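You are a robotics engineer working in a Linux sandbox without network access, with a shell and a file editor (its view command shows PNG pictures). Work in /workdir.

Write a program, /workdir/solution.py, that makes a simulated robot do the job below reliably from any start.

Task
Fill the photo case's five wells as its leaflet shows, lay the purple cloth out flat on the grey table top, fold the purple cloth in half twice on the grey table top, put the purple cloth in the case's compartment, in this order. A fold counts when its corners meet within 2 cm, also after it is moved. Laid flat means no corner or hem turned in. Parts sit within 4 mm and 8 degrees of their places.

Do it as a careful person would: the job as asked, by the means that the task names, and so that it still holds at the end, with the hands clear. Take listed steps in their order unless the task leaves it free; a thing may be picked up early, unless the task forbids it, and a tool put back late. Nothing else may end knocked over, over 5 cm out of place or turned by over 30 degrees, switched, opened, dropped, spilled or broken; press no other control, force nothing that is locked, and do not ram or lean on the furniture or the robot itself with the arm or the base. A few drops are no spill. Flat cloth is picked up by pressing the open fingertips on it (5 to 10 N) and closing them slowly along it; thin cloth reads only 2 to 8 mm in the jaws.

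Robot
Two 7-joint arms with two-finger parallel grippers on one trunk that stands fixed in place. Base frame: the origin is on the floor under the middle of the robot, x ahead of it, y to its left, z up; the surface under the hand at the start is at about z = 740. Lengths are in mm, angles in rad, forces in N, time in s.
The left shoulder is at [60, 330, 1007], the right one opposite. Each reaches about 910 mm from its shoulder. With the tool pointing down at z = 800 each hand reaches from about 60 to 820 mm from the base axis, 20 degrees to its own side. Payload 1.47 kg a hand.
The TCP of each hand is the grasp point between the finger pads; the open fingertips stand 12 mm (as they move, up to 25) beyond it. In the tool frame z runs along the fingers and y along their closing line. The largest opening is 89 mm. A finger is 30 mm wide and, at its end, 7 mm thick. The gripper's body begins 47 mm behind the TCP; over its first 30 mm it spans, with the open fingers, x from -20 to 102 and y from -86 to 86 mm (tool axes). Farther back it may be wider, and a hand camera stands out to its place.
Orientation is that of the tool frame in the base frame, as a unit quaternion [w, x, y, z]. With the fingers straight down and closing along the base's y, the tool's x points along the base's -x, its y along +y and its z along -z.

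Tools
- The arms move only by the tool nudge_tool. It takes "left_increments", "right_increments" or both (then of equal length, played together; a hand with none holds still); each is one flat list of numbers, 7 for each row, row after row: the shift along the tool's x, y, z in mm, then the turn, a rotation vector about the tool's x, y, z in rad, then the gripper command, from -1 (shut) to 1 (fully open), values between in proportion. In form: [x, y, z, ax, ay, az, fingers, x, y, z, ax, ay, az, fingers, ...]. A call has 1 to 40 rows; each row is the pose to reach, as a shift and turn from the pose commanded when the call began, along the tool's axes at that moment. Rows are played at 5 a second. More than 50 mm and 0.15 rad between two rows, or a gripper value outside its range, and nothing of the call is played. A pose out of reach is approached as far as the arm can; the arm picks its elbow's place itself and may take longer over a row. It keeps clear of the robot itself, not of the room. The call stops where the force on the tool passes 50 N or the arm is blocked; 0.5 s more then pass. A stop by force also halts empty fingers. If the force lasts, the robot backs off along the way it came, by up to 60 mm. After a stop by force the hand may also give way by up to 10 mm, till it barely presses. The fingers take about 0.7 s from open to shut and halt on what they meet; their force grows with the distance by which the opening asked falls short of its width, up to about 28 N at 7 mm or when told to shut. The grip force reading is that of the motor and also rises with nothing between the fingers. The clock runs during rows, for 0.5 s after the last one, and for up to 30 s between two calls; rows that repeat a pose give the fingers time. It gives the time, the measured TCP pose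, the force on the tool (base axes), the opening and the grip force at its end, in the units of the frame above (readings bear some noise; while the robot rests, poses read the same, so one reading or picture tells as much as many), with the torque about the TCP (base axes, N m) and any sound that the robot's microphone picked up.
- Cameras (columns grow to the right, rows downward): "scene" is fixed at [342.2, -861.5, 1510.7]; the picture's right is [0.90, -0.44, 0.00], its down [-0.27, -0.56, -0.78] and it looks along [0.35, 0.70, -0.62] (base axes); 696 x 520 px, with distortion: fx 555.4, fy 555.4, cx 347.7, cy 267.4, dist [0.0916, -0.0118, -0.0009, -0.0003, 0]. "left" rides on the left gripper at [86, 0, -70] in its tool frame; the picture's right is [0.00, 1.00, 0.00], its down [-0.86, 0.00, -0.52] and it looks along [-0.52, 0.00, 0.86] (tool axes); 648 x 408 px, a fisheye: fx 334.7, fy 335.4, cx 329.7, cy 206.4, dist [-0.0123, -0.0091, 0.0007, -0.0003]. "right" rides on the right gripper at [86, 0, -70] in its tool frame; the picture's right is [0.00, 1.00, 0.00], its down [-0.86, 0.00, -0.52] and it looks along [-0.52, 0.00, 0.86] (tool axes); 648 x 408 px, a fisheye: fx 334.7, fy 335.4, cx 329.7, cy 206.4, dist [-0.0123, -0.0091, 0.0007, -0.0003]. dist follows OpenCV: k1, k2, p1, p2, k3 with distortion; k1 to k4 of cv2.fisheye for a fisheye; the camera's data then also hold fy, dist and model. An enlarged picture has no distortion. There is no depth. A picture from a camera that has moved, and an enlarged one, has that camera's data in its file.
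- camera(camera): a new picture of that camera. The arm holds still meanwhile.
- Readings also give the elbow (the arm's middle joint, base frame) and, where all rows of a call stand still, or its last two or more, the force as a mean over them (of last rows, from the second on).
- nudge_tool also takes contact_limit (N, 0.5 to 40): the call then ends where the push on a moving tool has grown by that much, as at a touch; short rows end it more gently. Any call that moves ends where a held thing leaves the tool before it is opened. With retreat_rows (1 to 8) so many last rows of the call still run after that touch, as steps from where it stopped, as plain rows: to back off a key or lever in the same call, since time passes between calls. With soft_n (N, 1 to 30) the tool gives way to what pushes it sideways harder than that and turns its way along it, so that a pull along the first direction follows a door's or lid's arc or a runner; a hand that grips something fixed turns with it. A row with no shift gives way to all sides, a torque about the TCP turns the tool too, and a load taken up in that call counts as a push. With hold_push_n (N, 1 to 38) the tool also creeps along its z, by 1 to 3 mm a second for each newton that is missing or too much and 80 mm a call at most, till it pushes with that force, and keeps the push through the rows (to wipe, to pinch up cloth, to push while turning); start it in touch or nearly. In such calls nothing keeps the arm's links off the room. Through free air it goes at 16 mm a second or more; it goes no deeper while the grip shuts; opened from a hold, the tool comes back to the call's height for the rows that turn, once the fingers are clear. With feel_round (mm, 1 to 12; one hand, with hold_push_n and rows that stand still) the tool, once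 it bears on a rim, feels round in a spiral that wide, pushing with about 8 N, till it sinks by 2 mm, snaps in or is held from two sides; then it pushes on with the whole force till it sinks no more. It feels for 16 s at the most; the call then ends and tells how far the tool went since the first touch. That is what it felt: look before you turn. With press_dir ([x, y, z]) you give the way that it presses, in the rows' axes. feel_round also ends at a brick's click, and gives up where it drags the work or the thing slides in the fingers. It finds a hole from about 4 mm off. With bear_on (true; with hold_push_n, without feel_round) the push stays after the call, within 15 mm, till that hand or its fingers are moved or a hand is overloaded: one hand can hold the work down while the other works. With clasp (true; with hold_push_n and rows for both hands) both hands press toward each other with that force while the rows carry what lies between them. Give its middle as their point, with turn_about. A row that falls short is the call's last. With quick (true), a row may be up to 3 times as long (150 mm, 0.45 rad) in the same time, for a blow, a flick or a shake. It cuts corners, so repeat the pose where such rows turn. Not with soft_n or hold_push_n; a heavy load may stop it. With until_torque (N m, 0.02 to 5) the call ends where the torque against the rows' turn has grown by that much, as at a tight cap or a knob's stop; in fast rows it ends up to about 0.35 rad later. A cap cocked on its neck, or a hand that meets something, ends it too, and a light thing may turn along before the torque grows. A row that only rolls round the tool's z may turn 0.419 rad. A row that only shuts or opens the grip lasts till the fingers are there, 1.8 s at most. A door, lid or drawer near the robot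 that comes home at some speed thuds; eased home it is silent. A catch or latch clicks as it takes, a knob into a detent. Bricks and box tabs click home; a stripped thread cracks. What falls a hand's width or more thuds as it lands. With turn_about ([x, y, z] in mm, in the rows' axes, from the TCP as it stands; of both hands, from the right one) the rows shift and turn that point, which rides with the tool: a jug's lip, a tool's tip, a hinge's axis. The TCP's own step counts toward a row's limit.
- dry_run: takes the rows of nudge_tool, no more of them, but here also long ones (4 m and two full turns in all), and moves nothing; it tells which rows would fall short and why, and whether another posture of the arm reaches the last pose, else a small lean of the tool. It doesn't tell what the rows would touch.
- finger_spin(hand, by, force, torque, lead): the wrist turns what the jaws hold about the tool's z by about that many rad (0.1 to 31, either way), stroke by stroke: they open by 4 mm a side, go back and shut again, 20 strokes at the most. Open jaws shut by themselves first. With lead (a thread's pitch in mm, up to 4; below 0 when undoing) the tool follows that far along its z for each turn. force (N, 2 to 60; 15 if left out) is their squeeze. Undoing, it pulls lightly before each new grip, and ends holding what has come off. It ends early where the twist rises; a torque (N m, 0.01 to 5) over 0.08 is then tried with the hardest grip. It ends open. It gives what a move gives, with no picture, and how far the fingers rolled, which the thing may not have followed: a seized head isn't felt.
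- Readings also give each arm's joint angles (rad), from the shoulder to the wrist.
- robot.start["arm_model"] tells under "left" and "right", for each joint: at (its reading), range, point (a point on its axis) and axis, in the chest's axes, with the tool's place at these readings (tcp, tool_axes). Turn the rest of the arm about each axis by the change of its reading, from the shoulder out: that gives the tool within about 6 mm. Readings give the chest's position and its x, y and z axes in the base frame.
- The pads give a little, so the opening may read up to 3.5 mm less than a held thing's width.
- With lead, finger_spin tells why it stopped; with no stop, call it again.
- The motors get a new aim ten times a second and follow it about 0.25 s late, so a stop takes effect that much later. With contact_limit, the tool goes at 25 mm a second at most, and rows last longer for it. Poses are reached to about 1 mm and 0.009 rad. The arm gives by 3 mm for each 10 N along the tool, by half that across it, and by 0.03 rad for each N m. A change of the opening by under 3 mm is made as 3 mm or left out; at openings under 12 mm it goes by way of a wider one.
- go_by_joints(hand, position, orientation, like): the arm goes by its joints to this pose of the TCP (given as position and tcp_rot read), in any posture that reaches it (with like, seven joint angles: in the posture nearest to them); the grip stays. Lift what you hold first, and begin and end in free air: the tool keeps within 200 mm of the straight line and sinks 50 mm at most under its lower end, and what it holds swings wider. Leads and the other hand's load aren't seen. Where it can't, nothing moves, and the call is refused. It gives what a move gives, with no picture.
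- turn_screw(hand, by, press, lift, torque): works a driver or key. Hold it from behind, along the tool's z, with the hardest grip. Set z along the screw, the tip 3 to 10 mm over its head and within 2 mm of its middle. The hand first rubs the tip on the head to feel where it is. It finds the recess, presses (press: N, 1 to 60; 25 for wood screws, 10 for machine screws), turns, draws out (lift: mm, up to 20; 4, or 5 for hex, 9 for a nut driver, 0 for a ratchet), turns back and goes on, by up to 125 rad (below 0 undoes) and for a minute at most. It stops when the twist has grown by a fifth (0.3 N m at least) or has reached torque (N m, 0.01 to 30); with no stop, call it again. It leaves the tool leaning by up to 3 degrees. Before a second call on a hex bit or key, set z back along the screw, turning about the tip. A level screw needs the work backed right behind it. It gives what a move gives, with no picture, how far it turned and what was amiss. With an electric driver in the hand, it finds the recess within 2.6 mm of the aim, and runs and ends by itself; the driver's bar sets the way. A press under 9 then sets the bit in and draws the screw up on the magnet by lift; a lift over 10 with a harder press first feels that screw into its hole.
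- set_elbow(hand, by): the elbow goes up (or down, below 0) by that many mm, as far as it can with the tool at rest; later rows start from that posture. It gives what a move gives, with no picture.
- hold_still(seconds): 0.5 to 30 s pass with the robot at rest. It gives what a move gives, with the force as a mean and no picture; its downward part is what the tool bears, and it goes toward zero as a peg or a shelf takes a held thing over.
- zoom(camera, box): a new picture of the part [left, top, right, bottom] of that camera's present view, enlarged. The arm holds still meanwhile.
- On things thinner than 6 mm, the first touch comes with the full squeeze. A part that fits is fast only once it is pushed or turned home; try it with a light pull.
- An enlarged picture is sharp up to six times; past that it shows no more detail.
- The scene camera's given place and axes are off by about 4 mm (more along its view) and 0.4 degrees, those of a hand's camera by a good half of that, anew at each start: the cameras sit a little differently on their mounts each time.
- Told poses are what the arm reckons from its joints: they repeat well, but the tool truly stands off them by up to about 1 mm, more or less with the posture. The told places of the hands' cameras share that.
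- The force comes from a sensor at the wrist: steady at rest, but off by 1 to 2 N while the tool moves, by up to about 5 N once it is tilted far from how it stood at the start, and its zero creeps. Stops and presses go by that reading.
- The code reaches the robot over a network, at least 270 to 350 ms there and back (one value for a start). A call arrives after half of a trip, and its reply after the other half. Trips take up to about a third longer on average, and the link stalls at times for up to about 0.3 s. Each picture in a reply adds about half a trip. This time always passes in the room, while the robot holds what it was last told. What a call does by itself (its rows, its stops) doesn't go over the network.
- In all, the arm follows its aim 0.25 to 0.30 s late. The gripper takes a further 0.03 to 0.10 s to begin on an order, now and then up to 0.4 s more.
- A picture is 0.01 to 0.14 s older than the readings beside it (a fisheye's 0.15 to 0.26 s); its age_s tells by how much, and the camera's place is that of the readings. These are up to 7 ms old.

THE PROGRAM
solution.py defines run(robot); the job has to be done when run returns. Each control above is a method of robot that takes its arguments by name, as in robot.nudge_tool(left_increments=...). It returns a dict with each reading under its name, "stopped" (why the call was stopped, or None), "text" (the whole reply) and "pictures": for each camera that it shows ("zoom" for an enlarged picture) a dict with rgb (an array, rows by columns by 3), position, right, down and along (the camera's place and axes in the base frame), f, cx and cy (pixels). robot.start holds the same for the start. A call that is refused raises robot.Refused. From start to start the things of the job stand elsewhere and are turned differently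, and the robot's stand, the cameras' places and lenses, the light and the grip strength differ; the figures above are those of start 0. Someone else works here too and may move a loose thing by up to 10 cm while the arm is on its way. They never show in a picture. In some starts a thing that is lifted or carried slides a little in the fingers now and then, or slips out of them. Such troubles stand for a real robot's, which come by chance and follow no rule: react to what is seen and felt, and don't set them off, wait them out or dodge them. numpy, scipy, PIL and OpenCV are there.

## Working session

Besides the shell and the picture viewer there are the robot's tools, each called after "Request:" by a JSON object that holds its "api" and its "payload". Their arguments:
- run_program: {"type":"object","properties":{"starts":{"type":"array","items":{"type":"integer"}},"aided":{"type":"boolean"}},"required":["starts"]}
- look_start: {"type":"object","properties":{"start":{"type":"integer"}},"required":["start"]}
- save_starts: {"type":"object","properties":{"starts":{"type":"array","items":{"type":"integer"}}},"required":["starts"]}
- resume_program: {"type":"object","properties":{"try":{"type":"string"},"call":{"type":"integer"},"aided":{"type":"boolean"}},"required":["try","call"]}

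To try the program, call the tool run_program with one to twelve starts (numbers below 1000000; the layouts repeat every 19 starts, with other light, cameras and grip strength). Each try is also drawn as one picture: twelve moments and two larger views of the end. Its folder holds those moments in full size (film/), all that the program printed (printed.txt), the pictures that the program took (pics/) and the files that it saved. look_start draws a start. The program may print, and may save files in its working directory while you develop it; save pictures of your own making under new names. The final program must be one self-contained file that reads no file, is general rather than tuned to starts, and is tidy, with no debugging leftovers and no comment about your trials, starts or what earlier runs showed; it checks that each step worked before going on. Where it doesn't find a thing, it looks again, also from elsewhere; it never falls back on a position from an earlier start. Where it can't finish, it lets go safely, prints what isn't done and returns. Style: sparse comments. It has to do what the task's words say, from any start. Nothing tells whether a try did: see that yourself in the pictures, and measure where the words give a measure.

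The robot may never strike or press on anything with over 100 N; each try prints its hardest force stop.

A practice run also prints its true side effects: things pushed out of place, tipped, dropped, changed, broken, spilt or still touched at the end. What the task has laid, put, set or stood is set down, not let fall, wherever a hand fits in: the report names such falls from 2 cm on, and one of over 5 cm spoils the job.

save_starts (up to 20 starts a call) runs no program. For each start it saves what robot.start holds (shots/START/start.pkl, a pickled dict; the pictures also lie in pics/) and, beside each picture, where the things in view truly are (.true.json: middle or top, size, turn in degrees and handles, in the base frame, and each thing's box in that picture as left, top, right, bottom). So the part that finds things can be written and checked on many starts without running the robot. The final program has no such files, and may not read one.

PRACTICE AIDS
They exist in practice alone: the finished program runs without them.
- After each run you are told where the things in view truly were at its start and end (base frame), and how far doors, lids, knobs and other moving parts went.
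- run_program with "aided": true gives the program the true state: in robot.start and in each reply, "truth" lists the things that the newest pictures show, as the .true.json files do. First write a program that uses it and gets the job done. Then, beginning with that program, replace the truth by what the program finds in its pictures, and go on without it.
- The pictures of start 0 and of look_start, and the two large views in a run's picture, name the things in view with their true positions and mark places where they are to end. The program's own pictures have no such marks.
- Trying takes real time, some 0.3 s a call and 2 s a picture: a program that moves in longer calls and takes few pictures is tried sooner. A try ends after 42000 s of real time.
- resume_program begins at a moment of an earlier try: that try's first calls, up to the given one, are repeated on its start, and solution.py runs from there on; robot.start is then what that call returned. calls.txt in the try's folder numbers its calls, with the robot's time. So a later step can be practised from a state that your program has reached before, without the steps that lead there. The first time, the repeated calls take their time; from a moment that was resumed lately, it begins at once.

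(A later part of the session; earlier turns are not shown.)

```bash
cd /workdir; cat src/ORDER; wc -l src/*.py
```

```text
base motion roomsee partsee room parts clothsee clothplan cloth
  257 src/base.py
  357 src/cloth.py
  152 src/clothplan.py
  103 src/clothsee.py
  232 src/motion.py
  233 src/parts.py
  165 src/partsee.py
  130 src/room.py
  214 src/roomsee.py
 1843 total
```

```bash
cd /workdir; cat src/base.py src/motion.py
```

```text
from contextlib import suppress
from functools import cache, cached_property
from itertools import islice, permutations, product

import cv2
import numpy as np
from scipy import ndimage
from scipy.interpolate import BPoly
from scipy.spatial import ConvexHull
from scipy.spatial.transform import Rotation

TABLE_Z = 740.0
UP = np.array([0.0, 0.0, 1.0])
MAX_OPENING = 89.0
CAMERA_IN_TOOL = np.array([86.0, 0.0, -70.0])
CAMERA_PITCH = 31.1
GRIPPER_BODY = np.array([[[-24, -52, -90], [24, 52, -47]], [[-58, -20, -123], [-24, 20, -85]],
                         [[-37, -52, -160], [37, 52, -90]], [[-45, -55, -270], [45, 55, -160]],
                         [[74, -14, -101], [110, 14, -68]]], float)


class GiveUp(Exception):
    """A step cannot be finished."""


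# ---------------------------------------------------------------- geometry

def norm(v):
    return float(np.linalg.norm(v))


def unit(v):
    v = np.asarray(v, float)
    return v / np.maximum(np.linalg.norm(v, axis=-1, keepdims=True), 1e-9)


def dot(a, b):
    return (a * b).sum(-1)


def ramp(value, zero, one):
    return np.clip((value - zero) / (one - zero), 0, 1)


def at(xy, z):
    xy = np.asarray(xy, float)[..., :2]
    return np.concatenate([xy, np.broadcast_to(z, xy.shape[:-1])[..., None]], -1)


def heading(degrees):
    a = np.radians(degrees)
    return np.stack([np.cos(a), np.sin(a)], -1)


def bearing(v):
    return float(np.degrees(np.arctan2(v[1], v[0])))


def wrap(degrees):
    return (degrees + 180.0) % 360.0 - 180.0


def left_of(v):
    return np.array([-v[1], v[0]])


def turn(axis, degrees):
    return Rotation.from_rotvec(unit(axis) * np.radians(degrees)).as_matrix()


def angle_between(a, b):
    return float(np.degrees(np.arccos(np.clip(unit(a) @ unit(b), -1, 1))))


def lattice(low, high, step):
    """Points of a grid, x along its columns."""
    return np.dstack(np.meshgrid(np.arange(low[0], high[0], step), np.arange(low[1], high[1], step))).astype(float)


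def tool_axes(yaw, pitch=0.0, roll=0.0):
    """Fingers down, the camera facing `yaw`; pitch swings the fingertips toward that heading."""
    return turn(UP, yaw) @ np.diag([-1.0, 1.0, -1.0]) @ turn([0, 1, 0], -pitch) @ turn([0, 0, 1], roll)


def tip_length(opening):
    """How far the fingertips stand beyond the TCP; the linkage pushes them out as it shuts."""
    return np.sqrt(55.0 ** 2 - (opening / 2 - 8) ** 2) - 29.5


def upper_side(rot):
    """The way from the lower finger to the upper one; nil if they stand about level."""
    return np.sign(rot[2, 1]) * (abs(rot[2, 1]) > 0.25) * rot[:, 1]


def finger_blocks(opening):
    """Pads and links as (low corner, high corner) in the tool's axes."""
    blocks = np.array([[[-15.5, 0, -41], [15.5, 7, 0]], [[-8, 7, -41], [8, 14, -12]],
                       [[-15, 0, -65], [15, 21, -41]], [[-8, 15, -100], [8, 50, -60]]]) + [0, opening / 2, tip_length(opening)]
    return [*blocks, *np.sort(blocks * [1, -1, 1], axis=1)]


def skin(blocks, step):
    """Points over the faces of blocks."""
    points = []
    for low, high in blocks:
        grid = np.stack(np.meshgrid(*[np.linspace(a, b, int(np.ceil((b - a) / step)) + 1) for a, b in zip(low, high)]), -1)
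        points.append(grid[((grid == low) | (grid == high)).any(-1)])
    return np.vstack(points)


@cache
def gripper_points(opening):
    return np.vstack([skin(finger_blocks(opening), 11), skin(GRIPPER_BODY, 24)])


class Prism:
    """The convex hull of some points on the table, up to a height."""

    def __init__(self, points, top):
        self.sides, self.top = ConvexHull(points).equations, top

    def gap(self, points):
        return (np.asarray(points, float)[..., :2] @ self.sides[:, :2].T + self.sides[:, 2]).max(-1)

    def distance(self, points):
        side, above = self.gap(points), points[..., 2] - self.top
        return np.hypot(np.maximum(side, 0), np.maximum(above, 0)) + np.minimum(np.maximum(side, above), 0)


class Box(Prism):
    """An upright box standing on the table; `yaw` is the heading of its length."""

    def __init__(self, centre, yaw, length, width, top=TABLE_Z):
        self.centre, self.yaw, self.top = np.array(centre[:2], float), yaw, top
        self.half = np.array([length, width]) / 2
        self.axes = np.array([heading(yaw), heading(yaw + 90)])

    def point(self, local):
        return self.centre + np.asarray(local, float) @ self.axes

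    def local(self, points):
        return (np.asarray(points, float)[..., :2] - self.centre) @ self.axes.T

    def corners(self):
        return self.point(self.half * [[1, 1], [-1, 1], [-1, -1], [1, -1]])

    def outline(self, per_side=16):
        corners, steps = self.corners(), np.arange(per_side)[:, None, None] / per_side
        return (corners + steps * (np.roll(corners, -1, 0) - corners)).reshape(-1, 2)

    def gap(self, points):
        """Distance from the footprint, negative inside it."""
        over = np.abs(self.local(points)) - self.half
        return np.linalg.norm(np.maximum(over, 0), axis=-1) + np.minimum(over.max(-1), 0)


# ---------------------------------------------------------------- cameras

class View:
    """A picture with its camera model."""

    def __init__(self, picture, tool=None, mount=None, cast=(0, 0, 0)):
        self.rgb = np.ascontiguousarray(picture["rgb"], np.uint8)
        self.size = np.array(self.rgb.shape[1::-1])
        self.cast = cast
        self.told_origin = np.array(picture["position"], float)
        axes = np.array([picture["right"], picture["down"], picture["along"]], float).T
        u, _, vt = np.linalg.svd(axes)
        self.told_axes = u @ vt
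        self.focal = np.array([picture["f"], picture.get("fy", picture["f"])], float)
        self.centre = np.array([picture["cx"], picture["cy"]], float)
        self.model = picture.get("model")
        self.dist = np.array(picture.get("dist", np.zeros(5)), float)
        self.tool = tool
        self.remount(mount)

    def remount(self, mount):
        self.origin, self.axes = self.told_origin, self.told_axes
        if mount is not None and self.tool is not None:
            tool_rot = self.tool[1]
            self.origin = self.told_origin + tool_rot @ mount[:3]
            self.axes = Rotation.from_rotvec(tool_rot @ mount[3:] / 1000).as_matrix() @ self.told_axes

    @cached_property
    def raw_tone(self):
        red, green, blue = cv2.split(np.log((cv2.GaussianBlur(self.rgb.astype(np.float32), (0, 0), 0.8) + 8) / 160))
        tone = cv2.merge([red - green, green - blue, (red + green + blue) / 3])
        for block in [*finger_blocks(self.tool[2]), GRIPPER_BODY[0]] if self.tool else []:
            points = self.tool[0] + skin([block + [[-1], [1]]], 15) @ self.tool[1].T
            hull = cv2.convexHull(np.int32(np.clip(self.project(points), -9999, 9999)))
            cv2.fillConvexPoly(tone, hull, (np.nan,) * 3)
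        return tone

    def tone_at(self, pixels):
        """Logs of red over green, green over blue and brightness; NaN outside the picture and on the gripper."""
        flat = np.asarray(pixels, np.float32).reshape(-1, 2)
        rows = np.zeros((len(flat) // 1024 + 1, 1024, 2), np.float32)
        rows.reshape(-1, 2)[:len(flat)] = np.clip(flat, -9, 9999)
        tone = cv2.remap(self.raw_tone, rows, None, cv2.INTER_LINEAR, borderValue=(np.nan,) * 3)
        return tone.reshape(-1, 3)[:len(flat)].reshape(np.shape(pixels)[:-1] + (3,)) - np.float32(self.cast)

    def tone(self, points):
        return self.tone_at(self.project(points))

    def _spread(self, theta):
        k, t2 = self.dist, theta * theta
        return 1 + t2 * (k[0] + t2 * (k[1] + t2 * (k[2] + t2 * k[3])))

    def _distort(self, xy):
        k1, k2, p1, p2, k3 = self.dist
        x, y = xy[..., 0], xy[..., 1]
        r2 = np.minimum(x * x + y * y, 1.5)
        gain = 1 + r2 * (k1 + r2 * (k2 + r2 * k3))
        return np.stack([x * gain + 2 * p1 * x * y + p2 * (r2 + 2 * x * x),
                         y * gain + p1 * (r2 + 2 * y * y) + 2 * p2 * x * y], -1)

    def project(self, points):
        local = (np.asarray(points, float) - self.origin) @ self.axes
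        if self.model == "fisheye":
            radius = np.maximum(np.hypot(local[..., 0], local[..., 1]), 1e-9)
            theta = np.minimum(np.arctan2(radius, local[..., 2]), 1.6)
            xy = local[..., :2] * (theta * self._spread(theta) / radius)[..., None]
        else:
            xy = local[..., :2] / np.maximum(local[..., 2:], 1e-3)
            if self.model is not None:
                xy = self._distort(xy)
        return xy * self.focal + self.centre

    def rays(self, pixels):
        seen = (np.asarray(pixels, float) - self.centre) / self.focal
        if self.model == "fisheye":
            radius = np.maximum(np.linalg.norm(seen, axis=-1, keepdims=True), 1e-9)
            theta = radius
            for _ in range(8):
                theta = radius / self._spread(theta)
            local = np.concatenate([seen / radius * np.sin(theta), np.cos(theta)], -1)
        else:
            xy = seen
            if self.model is not None:
                for _ in range(8):
                    xy = xy + seen - self._distort(xy)
            local = np.concatenate([xy, np.ones_like(xy[..., :1])], -1)
        world = local @ self.axes.T
        return world / np.linalg.norm(world, axis=-1, keepdims=True)

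    def on_plane(self, pixels, z):
        ray = self.rays(pixels)
        return self.origin + ray * (z - self.origin[2]) / np.minimum(ray[..., 2:], -1e-3)


def largest_blob(mask):
    labels, count = ndimage.label(mask)
    return labels == 1 + np.argmax(np.bincount(labels.ravel())[1:]) if count else mask > 0


def disc(radius):
    return cv2.getStructuringElement(cv2.MORPH_ELLIPSE, (2 * radius + 1, 2 * radius + 1))


# ---------------------------------------------------------------- motion

UPPER_ARM, FOREARM, WRIST = (52.5, 293.0), (77.5, 342.5), (76.0, 246.0)
TOOL_BALLS = np.array([[0, 0, 5, 18], [0, 35, -55, 30], [0, -35, -55, 30], [0, 25, -120, 42], [0, -25, -120, 42], [-35, 0, -104, 22],
                       [92, 0, -85, 24], [55, 0, -95, 22], [0, 0, -180, 55], [0, 0, -240, 55]], float)


class Posture:
    """An arm with its elbow straight up, for one pose of the tool or a stack of them."""

    def __init__(self, hand, position, rot):
        self.shoulder, self.position, self.rot = hand.shoulder, np.asarray(position, float), rot
        upper, fore, along = np.hypot(*UPPER_ARM), np.hypot(*FOREARM), rot[..., 2]
        back = self.position - WRIST[1] * along - hand.shoulder
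        hinge = unit(np.cross(UP, back))
        for _ in range(6):
            self.wrist = back + WRIST[0] * unit(np.cross(hinge, along))
            out, length = unit(at(self.wrist, 0)), np.linalg.norm(self.wrist, axis=-1)
            slope = np.arccos(self.wrist[..., 2] / length)
            lift, drop = (np.arccos(np.clip((a * a + length ** 2 - b * b) / (2 * a * length), -1, 1))
                          for a, b in ((upper, fore), (fore, upper)))
            tilt = slope + drop + np.arctan2(*FOREARM)
            self.forearm = at(out * np.sin(tilt)[..., None], np.cos(tilt))
            before, hinge = hinge, unit(np.cross(self.forearm, along))
        self.elbow = upper * at(out * np.sin(slope - lift)[..., None], np.cos(slope - lift))
        level, lean = np.cross(UP, out), slope - lift - np.arctan2(*UPPER_ARM)
        twist = np.arctan2(dot(np.cross(level, hinge), self.forearm), dot(level, hinge))
        bend = np.arccos(np.clip(dot(self.forearm, along), -1, 1))
        self.roll = np.arctan2(-dot(hinge, rot[..., 0]), -dot(hinge, rot[..., 1]))
        self.joints = np.stack([hand.sense * np.arctan2(out[..., 1], out[..., 0]), lean, 0 * lean, tilt - lean,
                                hand.sense * twist, bend, hand.sense * self.roll], -1)
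        # Radians to spare before a joint's end or a singularity.
        self.ease = np.min([2.9 - np.abs(self.roll), bend - 0.2, 2.45 - bend, 1.9 - np.abs(twist),
                            tilt - lean - 0.75, 3.12 - tilt + lean, 100 * dot(before, hinge) - 99], axis=0)

    @cached_property
    def balls(self):
        """Rows of centre and radius that cover the arm: the gripper first, the upper arm last."""
        arm = [(self.wrist - reach * self.forearm, 60) for reach in range(0, 301, 60)]
        arm += [(self.elbow * share, 75) for share in (1, 0.66, 0.33, 0)]
        return np.vstack([np.c_[self.position + TOOL_BALLS[:, :3] @ self.rot.T, TOOL_BALLS[:, 3]],
                          [np.r_[self.shoulder + centre, radius] for centre, radius in arm]])


def ball_gap(first, second):
    return float((np.linalg.norm(first[:, None, :3] - second[:, :3], axis=2) - first[:, 3:] - second[:, 3]).min())


class Hand:
    def __init__(self, side, start):
        self.side = side
        model = start["arm_model"][side]
        self.shoulder, self.sense = np.add(model["point"][0], start["chest position"]), np.sign(model["axis"][0][2])
        self.mount, self.cast = np.zeros(6), np.zeros(3)
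        self.lens = start["pictures"][side]
        self.read(start)
        self.opening = self.width

    def read(self, reply):
        w, x, y, z = reply[self.side + "_tcp_rot"]
        self.rot = Rotation.from_quat([x, y, z, w]).as_matrix()
        self.pos = np.array(reply[self.side + "_position"], float)
        self.force = np.array(reply[self.side + "_ft_force"], float)
        self.width = float(reply[self.side + "_width"])
        self.elbow = np.array(reply[self.side + "_elbow"], float) - self.shoulder
        self.joints = np.array(reply[self.side + "_joint angles"], float)
        self.roll = self.sense * self.joints[6]

    def reaches(self, position, rot, spare=0.0):
        return Posture(self, position, rot).ease > spare

    def viewpoint(self):
        """The camera as it stands now, for aiming; it holds no present picture."""
        axes = self.rot @ turn([0, 1, 0], -CAMERA_PITCH)
        return View(dict(self.lens, position=self.pos + self.rot @ CAMERA_IN_TOOL,
                         right=axes[:, 1], down=-axes[:, 0], along=axes[:, 2]))

    def view(self, picture):
        return View(picture, (self.pos, self.rot, self.width), self.mount, self.cast)

    def yaw(self):
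        return bearing(self.rot[:, 1]) - 90

    def twist(self, pose=None):
        """The yaw of a pose or of the present one, counted from the arm's own bearing and kept off the wrist's stop."""
        position, rot, *_ = pose or (self.pos, self.rot)
        return np.clip((bearing(rot[:, 1]) - 90 - bearing(position - self.shoulder)) % 360, 60, 300)

    def fingertips(self):
        return self.pos + tip_length(20) * self.rot[:, 2]

    def rest(self, pose=None):
        return self.shoulder + [330, 40, 20], tool_axes(self.twist(pose)), None

    def vantage(self, target, distance, yaw, pitch=0, off=22):
        """A pose near that yaw in which the camera sees the target, `off` degrees from the fingers' line."""
        axis = at(left_of(self.shoulder - target), 0)
        ways = product((0, 15, -15, 30, -30, 45), range(-180, 180, 20))
        for lean, swerve in sorted(ways, key=lambda way: 3 * abs(way[0]) + abs(way[1])):
            rot = turn(axis, lean) @ tool_axes(yaw + swerve, pitch)
            posture = Posture(self, target - rot @ (CAMERA_IN_TOOL + distance * turn([0, 1, 0], -off)[:, 2]), rot)
            if posture.ease > 0 and norm(posture.wrist[:2]) > 190:
                return posture.position, rot
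        raise GiveUp(f"the {self.side} hand cannot get a view of {np.round(target)}")

    def turn_between(self, roll_now, rot_from, position, rot_to):
        """Split a turn into a swing of the tool's z and the roll that stays off the wrist's stop."""
        axis = np.cross(rot_from[:, 2], rot_to[:, 2])
        swing = unit(axis) * np.arctan2(norm(axis), rot_from[:, 2] @ rot_to[:, 2])
        swung = Rotation.from_rotvec(swing).as_matrix() @ rot_from
        roll = np.arctan2(rot_to[:, 0] @ swung[:, 1], rot_to[:, 0] @ swung[:, 0])
        if abs(roll) > 0.15:
            roll += 2 * np.pi * np.round((Posture(self, position, rot_to).roll - roll_now - roll) / (2 * np.pi))
        return swing, roll, roll_now + roll


class Robot:
    """Moves and pictures in the base frame."""

    def __init__(self, api):
        self.api = api
        self.left, self.right = self.hands = Hand("left", api.start), Hand("right", api.start)

    def note(self, reply):
        self.left.read(reply)
        self.right.read(reply)
        return reply

    def play(self, tracks, **options):
        """Play rows of (position, axes, opening) per hand; False if a call was cut short."""
        count = len(next(iter(tracks.values())))
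        first = 0
        while first < count:
            rows, last = {hand: [] for hand in tracks}, first
            while last < min(count, first + 40):
                steps = {hand: np.r_[hand.rot.T @ (track[last][0] - hand.pos),
                                     Rotation.from_matrix(hand.rot.T @ track[last][1]).as_rotvec(),
                                     np.clip(2 * track[last][2] / MAX_OPENING - 1, -1, 1)]
                         for hand, track in tracks.items()}
                if max(norm(step[3:6]) for step in steps.values()) > 2.9:
                    break
                for hand, step in steps.items():
                    rows[hand] += np.round(step, 5).tolist()
                    hand.opening = tracks[hand][last][2]
                last += 1
            reply = self.note(self.api.nudge_tool(**{hand.side + "_increments": rows[hand] for hand in rows}, **options))
            if reply["stopped"] or any(norm(hand.pos - track[last - 1][0]) > 16 for hand, track in tracks.items()):
                return False
            first = last
        return True

    def rows(self, paths, speed=240.0, spin=0.72):
        """Rows that take hands together through waypoints (position, axes, opening); None keeps a value."""
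        tracks = {hand: [] for hand in paths}
        state = {hand: (hand.pos, hand.rot, hand.opening, hand.roll) for hand in paths}
        for index in range(len(next(iter(paths.values())))):
            legs, count = {}, 1
            for hand, path in paths.items():
                pos, rot, opening, wrist = state[hand]
                goal = [old if new is None else new for old, new in zip(state[hand], path[index])]
                shift = np.asarray(goal[0], float) - pos
                swing, roll, wrist = hand.turn_between(wrist, rot, pos + shift, goal[1])
                legs[hand] = (pos, shift, rot, swing, roll, opening, goal[2] - opening)
                state[hand] = (pos + shift, goal[1], goal[2], wrist)
                count = max(count, int(np.ceil(5 * max(norm(shift) / speed, np.hypot(norm(swing), roll) / spin))))
            for hand, (pos, shift, rot, swing, roll, opening, spread) in legs.items():
                for s in np.arange(1, count + 1) / count:
                    axes = Rotation.from_rotvec(swing * s).as_matrix() @ rot @ turn(UP, np.degrees(roll * s))
                    tracks[hand].append((pos + shift * s, axes, opening + spread * s))
        return tracks

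    def follow(self, paths, speed=240.0, settle=1, **options):
        return self.play({hand: track + track[-1:] * settle for hand, track in self.rows(paths, speed).items()}, **options)

    def rearrange(self, goals):
        """Take hands to their goals and an idle one to rest, in the order that keeps the arms apart."""
        def nearest(paths):
            balls = [[Posture(hand, *row[:2]).balls for row in track] for hand, track in self.rows(paths).items()]
            return round(min(30, *map(ball_gap, *balls)) / 3)

        stay, goals = (None, None, None), {hand: goals.get(hand) or hand.rest() for hand in self.hands}
        orders = [{hand: [goals[hand]] for hand in self.hands}]
        orders += [{first: [goals[first], stay], second: [stay, goals[second]]} for first, second in (self.hands, self.hands[::-1])]
        orders += [{hand: [hand.rest(), hand.rest(goals[hand]), *path] for hand, path in order.items()} for order in orders]
        return self.follow(max(orders, key=nearest))

    def move(self, hand, position=None, rot=None, opening=None, **options):
        return self.follow({hand: [(position, rot, opening)]}, **options)

    def travel(self, hand, position, rot, opening=None, floor=TABLE_Z + 130):
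        """Go there by way of a height at which the hand clears what is on the table."""
        path = [(at(hand.pos, floor), None, None)] if hand.pos[2] < floor - 1 else []
        if position[2] < floor:
            path.append((at(position, floor), rot, opening))
        return self.follow({hand: path + [(position, rot, opening)]})

    def untangle(self, hand):
        """In free air, bring an elbow that has drifted round back to the top."""
        upright = Posture(hand, hand.pos, hand.rot)
        x, y, z, w = Rotation.from_matrix(hand.rot).as_quat()
        with suppress(self.api.Refused):
            if norm(hand.elbow - upright.elbow) > 80:
                self.note(self.api.set_elbow(hand=hand.side, by=float(max(upright.elbow[2] - hand.elbow[2], 10))))
        with suppress(self.api.Refused):
            if norm(hand.elbow - upright.elbow) > 110 or abs(hand.joints[2]) > 1.0:
                self.note(self.api.go_by_joints(hand=hand.side, position=upright.position.tolist(),
                                                orientation=[w, x, y, z], like=upright.joints.tolist()))

    def grip(self, hands, opening, rows=1, settle=1, **options):
        """Open or shut; of jaws held aslant the lower finger stays in its place."""
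        tracks = {}
        for hand in hands:
            widths = np.interp(range(1, rows + settle + 1), (0, rows), (hand.opening, opening))
            tracks[hand] = [(hand.pos + upper_side(hand.rot) * (max(width, 4) - max(hand.opening, 4)) / 2, hand.rot, width)
                            for width in widths]
        return self.play(tracks, **options)

    def look(self, hand=None):
        name = hand.side if hand else "scene"
        picture = self.api.camera(camera=name)["pictures"][name]
        return hand.view(picture) if hand else View(picture)

    def zoom(self, hand, centre, radius):
        """An enlarged picture of the ball of that radius round `centre`."""
        aim = hand.viewpoint()
        pixels, size = aim.project(centre + radius * heading(np.arange(0, 360, 45)) @ aim.axes[:, :2].T), aim.size
        low = np.clip(pixels.min(0), 0, size - 40)
        box = np.r_[low, np.clip(pixels.max(0), low + 39, size - 1)]
        picture = self.api.zoom(camera=hand.side, box=np.round(box).tolist())["pictures"]["zoom"]
        return hand.view(picture)
```

```bash
cd /workdir; cat src/roomsee.py src/room.py
```

```text
# ---------------------------------------------------------------- colours and edges

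def near(value, middle, half_width):
    return ramp(np.abs(value - middle), 1.5 * half_width, 0.5 * half_width)


COLOURS = {
    "orange": lambda rg, gb, light: ramp(rg + gb, 0.58, 0.7) * ramp(rg, 0.08, 0.16),
    "wood": lambda rg, gb, light: near(rg, 0.17, 0.08) * near(gb, 0.29, 0.13),
    "foam": lambda rg, gb, light: near(rg, 0, 0.08) * near(gb, -0.05, 0.08) * ramp(light, -0.15, -0.4),
    "purple": lambda rg, gb, light: ramp(gb, -0.12, -0.28) * ramp(rg, 0.02, 0.1),
    "lined": lambda *tone: np.maximum(COLOURS["orange"](*tone), 0.65 * COLOURS["purple"](*tone)),
    "green": lambda rg, gb, light: ramp(rg, -0.15, -0.35) * ramp(gb, 0.08, 0.22),
    "yellow": lambda rg, gb, light: ramp(gb - 2.2 * rg, -0.02, 0.15) * ramp(gb, 0.25, 0.5) * ramp(rg, -0.1, 0),
    "blue": lambda rg, gb, light: ramp(rg + gb, -0.06, -0.3) * ramp(rg, 0.0, -0.08),
    "black": lambda rg, gb, light: ramp(light, -0.45, -0.8) * ramp(rg - gb, 0.45, 0.3),
    "white": lambda rg, gb, light: near(rg, 0.02, 0.08) * near(gb, 0.03, 0.12) * ramp(light, -0.2, 0.3),
    "cream": lambda rg, gb, light: near(rg, 0.04, 0.09) * near(gb, 0.08, 0.12) * ramp(light, -0.7, -0.1),
}


def likeness(tone, colour):
    """From 0 to 1; a half where the picture shows nothing."""
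    return np.nan_to_num(COLOURS[colour](*np.moveaxis(tone, -1, 0)), nan=0.5)


def find_edges(view, points, outward, reach, contrast):
    """Pixels of the best edge within `reach` mm of each point, its normal in mm per pixel, and its sharpness."""
    pixels = view.project(points)
    tangent = view.project(points + outward) - pixels
    scale = view.focal[0] / np.linalg.norm(points - view.origin, axis=1)
    normals = unit(tangent)
    steps = np.linspace(-1, 1, 31)
    offsets = np.maximum(reach * scale, 3)[:, None] * steps
    probes = pixels[:, None] + normals[:, None] * offsets[..., None]
    gap = normals[:, None] * np.maximum(offsets[:, -1] / 12, 1.2)[:, None, None]
    strength = np.nan_to_num(contrast(view.tone_at(probes - gap) - view.tone_at(probes + gap))) * (1 - 0.5 * steps ** 2)
    best, rows = np.clip(strength.argmax(1), 1, 29), np.arange(len(points))
    before, peak, after = (strength[rows, best + k] for k in (-1, 0, 1))
    fine = np.clip((before - after) / np.minimum(2 * (before - 2 * peak + after), -1e-9), -1, 1)
    found = pixels + normals * (offsets[rows, best] + fine * offsets[:, 16])[:, None]
    return found, normals / scale[:, None], ramp(peak, 0.02, 0.1), np.isfinite(view.tone_at(pixels)[:, 0])


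def any_step(change):
    return np.linalg.norm(change, axis=-1)


def darker_inside(change):
    return -change[..., 2]


def warmer_inside(change):
    return change[..., 0] + change[..., 1]


def fit_edges(views, outline, guess, reaches, contrast, slack=None):
    """Fit `outline(values, view) -> points, outward` to the pictures; also gives the share of it that was seen."""
    values = guess = np.array(guess, float)
    slack = np.full(len(guess), 1e3) if slack is None else np.array(slack, float)

    def misses(trial):
        shapes = [outline(trial, view)[0] for view in views]
        return np.concatenate([((view.project(shape) - found) * normals).sum(1)
                               for view, shape, (found, normals, _, _) in zip(views, shapes, edges)])

    for reach in reaches:
        edges = [find_edges(view, *outline(values, view), reach, contrast) for view in views]
        sharp, shown = (np.concatenate([edge[k] for edge in edges]) for k in (2, 3))
        miss, step = misses(values), np.zeros(len(values))
        slopes = np.array([misses(values + nudge) - miss for nudge in np.eye(len(values)) / 100]).T * 100
        for _ in range(8):
            trusted = slopes.T * sharp ** 2 / (1 + ((miss + slopes @ step) / (reach / 4)) ** 2)
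            step = -np.linalg.solve(trusted @ slopes + np.diag(slack ** -2), trusted @ miss + (values - guess) / slack ** 2)
        values = values + step
    return values, float(sharp @ (np.abs(misses(values)) < 0.4 * reaches[-1]) / max(shown.sum(), len(shown) / 3))


# ---------------------------------------------------------------- seeing the room

TABLE_SIZE = (797.0, 920.0)
CASE_SIZE, CASE_TOP, CASE_FLOOR = (336.0, 216.0), TABLE_Z + 26, TABLE_Z + 5
COMPARTMENT_AT, COMPARTMENT_SIZE = (56.0, 0.0), (216.0, 208.0)
FOAM_AT, FOAM_SIZE, WELL_DEPTH = (-108.0, 0.0), (112.0, 208.0), 14.0
CASE_BLOCKS = [((-110, 0), (116, 216)), ((166, 0), (4, 216)), ((0, 106), (336, 4)), ((0, -106), (336, 4))]
BOARD_SIZE, BOARD_TOP = (320.0, 80.0), TABLE_Z + 9
FIELD = (np.array([120.0, -760.0]), np.array([1000.0, 640.0]))


def colour_cast(view):
    """The tint of the grey table top, the commonest in the middle of the work space."""
    tone = view.tone(at(lattice((380, -350), (750, 350), 5), TABLE_Z)).reshape(-1, 3) + view.cast
    tint = tone[np.abs(tone).max(1) < 0.4, :2]
    middle = np.median(tint, axis=0)
    return np.r_[np.median(tint[np.abs(tint - middle).max(1) < 0.06], axis=0), 0]


def find_table(left_view, right_view):
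    grid = lattice(*FIELD, 2)
    left, right = (view.tone(at(grid, TABLE_Z)) for view in (left_view, right_view))
    xs, ys = grid[0, :, 0], grid[:, 0, 1]
    light = np.median(np.nan_to_num(np.where(ys[:, None] > 0, left[..., 2], right[..., 2]))[np.abs(ys) < 330], axis=0)
    rise = np.exp(ndimage.minimum_filter1d(light, 13, origin=-6)[3:]) - np.exp(light[:-3])
    front = xs[np.argmax(rise * (xs[:-3] < 480))] + 3
    strip = (xs > front + 10) & (xs < front + 480)
    wood = np.median(likeness(right[:, strip], "wood"), axis=1)
    light = np.median(np.nan_to_num(left[:, strip, 2]), axis=1)
    seam = ndimage.uniform_filter1d(wood, 61, origin=30) * (wood - np.roll(wood, -4))
    brink = np.roll(np.abs(light - np.roll(light, -4)), -int(TABLE_SIZE[1] / 2))
    side = ys[np.argmax((seam + np.minimum(brink, 0.3)) * (ys < -300))] + 4
    return Box([front + TABLE_SIZE[0] / 2, side + TABLE_SIZE[1] / 2], 0, *TABLE_SIZE)


def match_box(view, table, z, size, panels):
    """The best place on the table for a box with panels (colour, middle, size, weight), and its score."""
    step, half = 5.0, 5.0 * np.ceil(np.hypot(*size) / 10 + 3)
    low, high = table.centre - table.half, table.centre + table.half - [200, 0]
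    grid, stencil = lattice(low - half, high + half, step), lattice((-half, -half), (half + 1, half + 1), step)
    tone, on_table = view.tone(at(grid, z)), table.gap(grid) < 0
    fields = {colour: np.float32(np.where(on_table, 2 * likeness(tone, colour) - 1, -1)) for colour, *_ in panels}
    best = (-np.inf,)
    for yaw in range(-180, 180, 3):
        box, score = Box([0, 0], yaw, *size), 0
        for colour, middle, extent, weight in panels:
            cover = np.float32(ramp(Box(box.point(middle), yaw, *extent).gap(stencil), step / 2, -step / 2))
            score = score + weight * cv2.matchTemplate(fields[colour], cover, cv2.TM_CCORR) / cover.sum()
        row, column = np.unravel_index(score.argmax(), score.shape)
        if score[row, column] > best[0]:
            best = (score[row, column], Box(grid[row, column] + half, yaw, *size, z))
    return best


def refine_box(views, box, reaches):
    def outline(values, view):
        moved = Box(values[:2], values[2], *2 * box.half)
        return at(moved.outline(24), box.top), at(np.tile(heading(values[2] + np.arange(90, 361, 90)), (24, 1)), 0)

    values, seen = fit_edges(views, outline, [*box.centre, box.yaw], reaches, warmer_inside)
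    return Box(values[:2], values[2], *2 * box.half, box.top), seen


def find_case(view, table):
    score, case = match_box(view, table, CASE_TOP, CASE_SIZE,
                            [("lined", (58, 0), (220, 216), 0.7), ("foam", FOAM_AT, FOAM_SIZE, 0.3)])
    return refine_box([view], case, (14, 7, 4))[0] if score > 0.35 else None


def find_board(view, table):
    score, board = match_box(view, table, BOARD_TOP, BOARD_SIZE, [("wood", (0, 0), BOARD_SIZE, 1.0)])
    return refine_box([view], board, (10, 5))[0] if score > -0.2 else None


def find_leaflet(view, table, known):
    """The printed stand at the back: the largest stretch of busy pattern there."""
    grid = lattice(table.centre - table.half + [350, 15], table.centre + table.half - [90, 15], 3)
    light = view.tone(at(grid, TABLE_Z))[..., 2]
    busy = ndimage.maximum_filter(np.nan_to_num(light, nan=-9), 5) - ndimage.minimum_filter(np.nan_to_num(light, nan=9), 5) > 0.22
    for thing in known:
        busy &= thing.gap(grid) > 25
    blob = largest_blob(busy)
    return Prism(grid[blob], TABLE_Z + 270) if blob.sum() > 600 else None


def find_heap(views, table):
    grid = lattice(*FIELD, 3)
    purple = np.any([likeness(view.tone(at(grid, TABLE_Z + 15)), "purple") > 0.6 for view in views], axis=0)
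    blob = largest_blob(purple & (table.gap(grid) < 30))
    return grid[blob] if blob.sum() > 200 else None


def ring(centre, radius, count=48):
    outward = at(heading(np.arange(count) * 360 / count), 0)
    return centre + radius * outward, outward


def find_wells(view, foam):
    """Rows of x, y, radius for the five dark circles in the foam, the widest first."""
    local = lattice(-foam.half, foam.half, 1)
    light = np.nan_to_num(view.tone(at(foam.point(local), CASE_TOP))[..., 2], nan=-0.5)
    slopes = [np.clip(ndimage.gaussian_filter(light, 1, order=order), -0.06, 0.06) for order in ((0, 1), (1, 0))]
    radii, stencil = np.arange(10, 31, 1.0), lattice((-33, -33), (34, 34), 1)
    scores = []
    for radius in radii:
        band = ramp(np.abs(np.linalg.norm(stencil, axis=2) - radius), 1.2, 0)
        scores.append(sum(cv2.filter2D(slope, -1, band * unit(stencil)[..., k] / band.sum(), borderType=cv2.BORDER_CONSTANT)
                          for k, slope in enumerate(slopes)))
    scores, wells = np.array(scores), []
    for _ in range(5):
        size, row, column = np.unravel_index(scores.argmax(), scores.shape)
        if scores[size, row, column] < 0.025:
            return None
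        wells.append([*foam.point(local[row, column]), radii[size]])
        scores[:, np.linalg.norm(local - local[row, column], axis=2) < radii[size] + 14] = 0
    return np.array(sorted(wells, key=lambda well: -well[2]))


def refine_well(view, xy, radius):
    """Where the well is in this picture, or None if it is not near `xy`."""
    xy, seen = fit_edges([view], lambda values, _: ring(at(values, CASE_TOP), radius), xy, (6, 3, 1.5, 1), darker_inside)
    return xy if seen > 0.6 else None


def calibrate(views, wells):
    """The camera's true seat on the hand and the wells' true places, from pictures at several turns and heights."""
    def outline(values, view):
        view.remount(values[:6])
        rings = [ring(at(xy, CASE_TOP), radius) for xy, radius in zip(values[6:].reshape(-1, 2), wells[:, 2])]
        return [np.vstack(column) for column in zip(*rings)]

    guess = np.r_[np.zeros(6), wells[:, :2].ravel()]
    values, seen = fit_edges(views, outline, guess, (10, 5, 2, 1), darker_inside, [4] * 6 + [100] * 2 * len(wells))
    return values[:6], values[6:].reshape(-1, 2), seen


# ---------------------------------------------------------------- what stands where

WELL_PLAY = 1.0


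class Room:
    def __init__(self, robot):
        self.robot = robot
        self.table = self.case = self.board = self.leaflet = self.heap = None
        self.cloth = None
        self.wells, self.parts = {}, {}

    def survey(self):
        robot, left, right = self.robot, self.robot.left, self.robot.right
        for x, y in ((480, -230), (420, -160), (550, -300)):
            robot.follow({left: [(*left.vantage(at([x, y + 490], TABLE_Z), 590, 90, -18), MAX_OPENING)],
                          right: [(*right.vantage(at([x, y], TABLE_Z), 590, 270, -26, 26), MAX_OPENING)]})
            views = [robot.look(left), robot.look(right)]
            for hand, view in zip((left, right), views):
                hand.cast = view.cast = colour_cast(view)
            self.table = find_table(*views)
            if self.take_in(views):
                return
        raise GiveUp("the case was not found")

    def take_in(self, views):
        case, heap = find_case(views[-1], self.table), find_heap(views, self.table)
        if heap is not None:
            self.cloth, self.heap = heap.mean(0), Prism(heap, TABLE_Z + 55)
        if case is not None:
            self.case, self.board = case, find_board(views[-1], self.table)
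            known = [thing for thing in (self.case, self.board, self.heap) if thing]
            self.leaflet = find_leaflet(views[-1], self.table, known) or self.leaflet
            say("  room", self.table.centre, case.centre, case.yaw, self.cloth)
        return case is not None

    def look_for_case(self):
        robot, hand = self.robot, self.robot.right
        for yaw in (270, 180, 90):
            target = at(np.minimum(self.case.centre, [550, -180]), TABLE_Z)
            robot.travel(hand, *hand.vantage(target, 560, yaw, -24, 24))
            if self.take_in([robot.look(hand)]):
                return
        raise GiveUp("the case was not found")

    def check_case(self, view):
        """Look for the case anew unless the picture shows it where it was."""
        case = find_case(view, self.table)
        if case is None or np.abs(case.corners() - self.case.corners()).max() > 15:
            self.robot.rearrange({})
            self.look_for_case()

    def compartment(self):
        return Box(self.case.point(COMPARTMENT_AT), self.case.yaw, *COMPARTMENT_SIZE)

    def foam(self):
        return Box(self.case.point(FOAM_AT), self.case.yaw, *FOAM_SIZE)

    def well_view(self, yaw, distance=290, along=0):
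        hand, target = self.robot.right, at(self.case.point(np.add(FOAM_AT, [0, along])), CASE_TOP)
        yaw += bearing(target - hand.shoulder)
        self.robot.travel(hand, *hand.vantage(target, distance, yaw, -12 if distance > 250 else 0, 20))
        return self.robot.zoom(hand, target, 0.42 * distance)

    def measure_wells(self):
        """Find the wells, give each its part by width, and learn how the right camera sits."""
        kinds = sorted(KINDS, key=lambda kind: -kind.radius)
        views = [self.well_view(-70)]
        wells = find_wells(views[0], self.foam())
        if wells is None or np.abs(wells[:, 2] - [kind.radius + WELL_PLAY for kind in kinds]).max() > 2:
            return False
        wells[:, 2] = [kind.radius + WELL_PLAY for kind in kinds]
        views += [self.well_view(*pose) for pose in ((-70, 180, -50), (-160,), (-250,), (-250, 180, 50))]
        mount, places, seen = calibrate(views, wells)
        say("  calibrated", mount, seen * 100)
        if seen > 0.8:
            self.robot.right.mount = mount
            self.wells = dict(zip(kinds, self.case.local(places)))
        return seen > 0.8

    def well(self, kind):
        return self.case.point(self.wells[kind])

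    def ground(self, xy):
        if self.case.gap(xy) < 0:
            return CASE_FLOOR if self.compartment().gap(xy) < 0 else CASE_TOP
        return BOARD_TOP if self.board and self.board.gap(xy) < 0 else TABLE_Z

    def look_for_parts(self, kinds, attempt):
        """Note roughly where those parts are; each attempt looks from another place."""
        robot, hand = self.robot, self.robot.right
        corner = self.table.centre - self.table.half
        shift, yaw = (((240, 220), 270), ((240, 260), 180), ((200, 180), 90), ((300, 420), 270))[attempt % 4]
        robot.travel(hand, *hand.vantage(at(corner + shift, TABLE_Z), 480, yaw, -15, 20), MAX_OPENING)
        robot.untangle(hand)
        view = robot.look(hand)
        self.parts = {kind: part for kind, part in self.parts.items() if kind not in kinds}

        def allowed(grid):
            free = self.table.gap(grid) < (15 if attempt < 2 else 90)
            if self.leaflet:
                free &= self.leaflet.gap(grid) > 20
            return free & (self.case.gap(grid) > 0) if attempt == 0 else free

        for part in spot_parts(view, kinds, allowed, self.ground):
            apart = all(norm((part.centre - other.centre)[:2]) > 24 for other in self.parts.values())
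            if apart and part.kind not in self.parts and part.score > 0.15:
                self.parts[part.kind] = part
                say("  spotted", part.kind.name, part.centre, part.tilt, part.score * 100)

    def furniture(self):
        return [thing for thing in (self.case, self.board, self.leaflet) if thing]

    def obstacles(self):
        case = self.case
        walls = [Box(case.point(middle), case.yaw, *size, CASE_TOP) for middle, size in CASE_BLOCKS]
        neighbour = Box(self.table.centre - [0, TABLE_SIZE[1] + 10], 0, *TABLE_SIZE, TABLE_Z + 70)
        stand = [Box(hand.shoulder, 0, 150, 150, hand.shoulder[2] + 80) for hand in self.robot.hands]
        return walls + self.furniture()[1:] + stand + [neighbour, Box([0, 0], 0, 380, 940, TABLE_Z + 20)]

    def clearance(self, hand, position, rot, opening, skip=None):
        """How far the gripper and the wrist stay from what stands on the table, and from its top but for the fingertips."""
        things = self.obstacles() + [part for kind, part in self.parts.items() if kind is not skip]
        local = gripper_points(round(opening))
        points = np.vstack([position + local @ rot.T, hand.shoulder + Posture(hand, position, rot).wrist])
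        height = points[:, 2] - TABLE_Z + np.r_[np.where(local[:, 2] > -20, 12, 0), 0]
        gaps = np.min([height] + [thing.distance(points) for thing in things], axis=0)
        return float(min(gaps[:-1].min(), gaps[-1] - 75))
```

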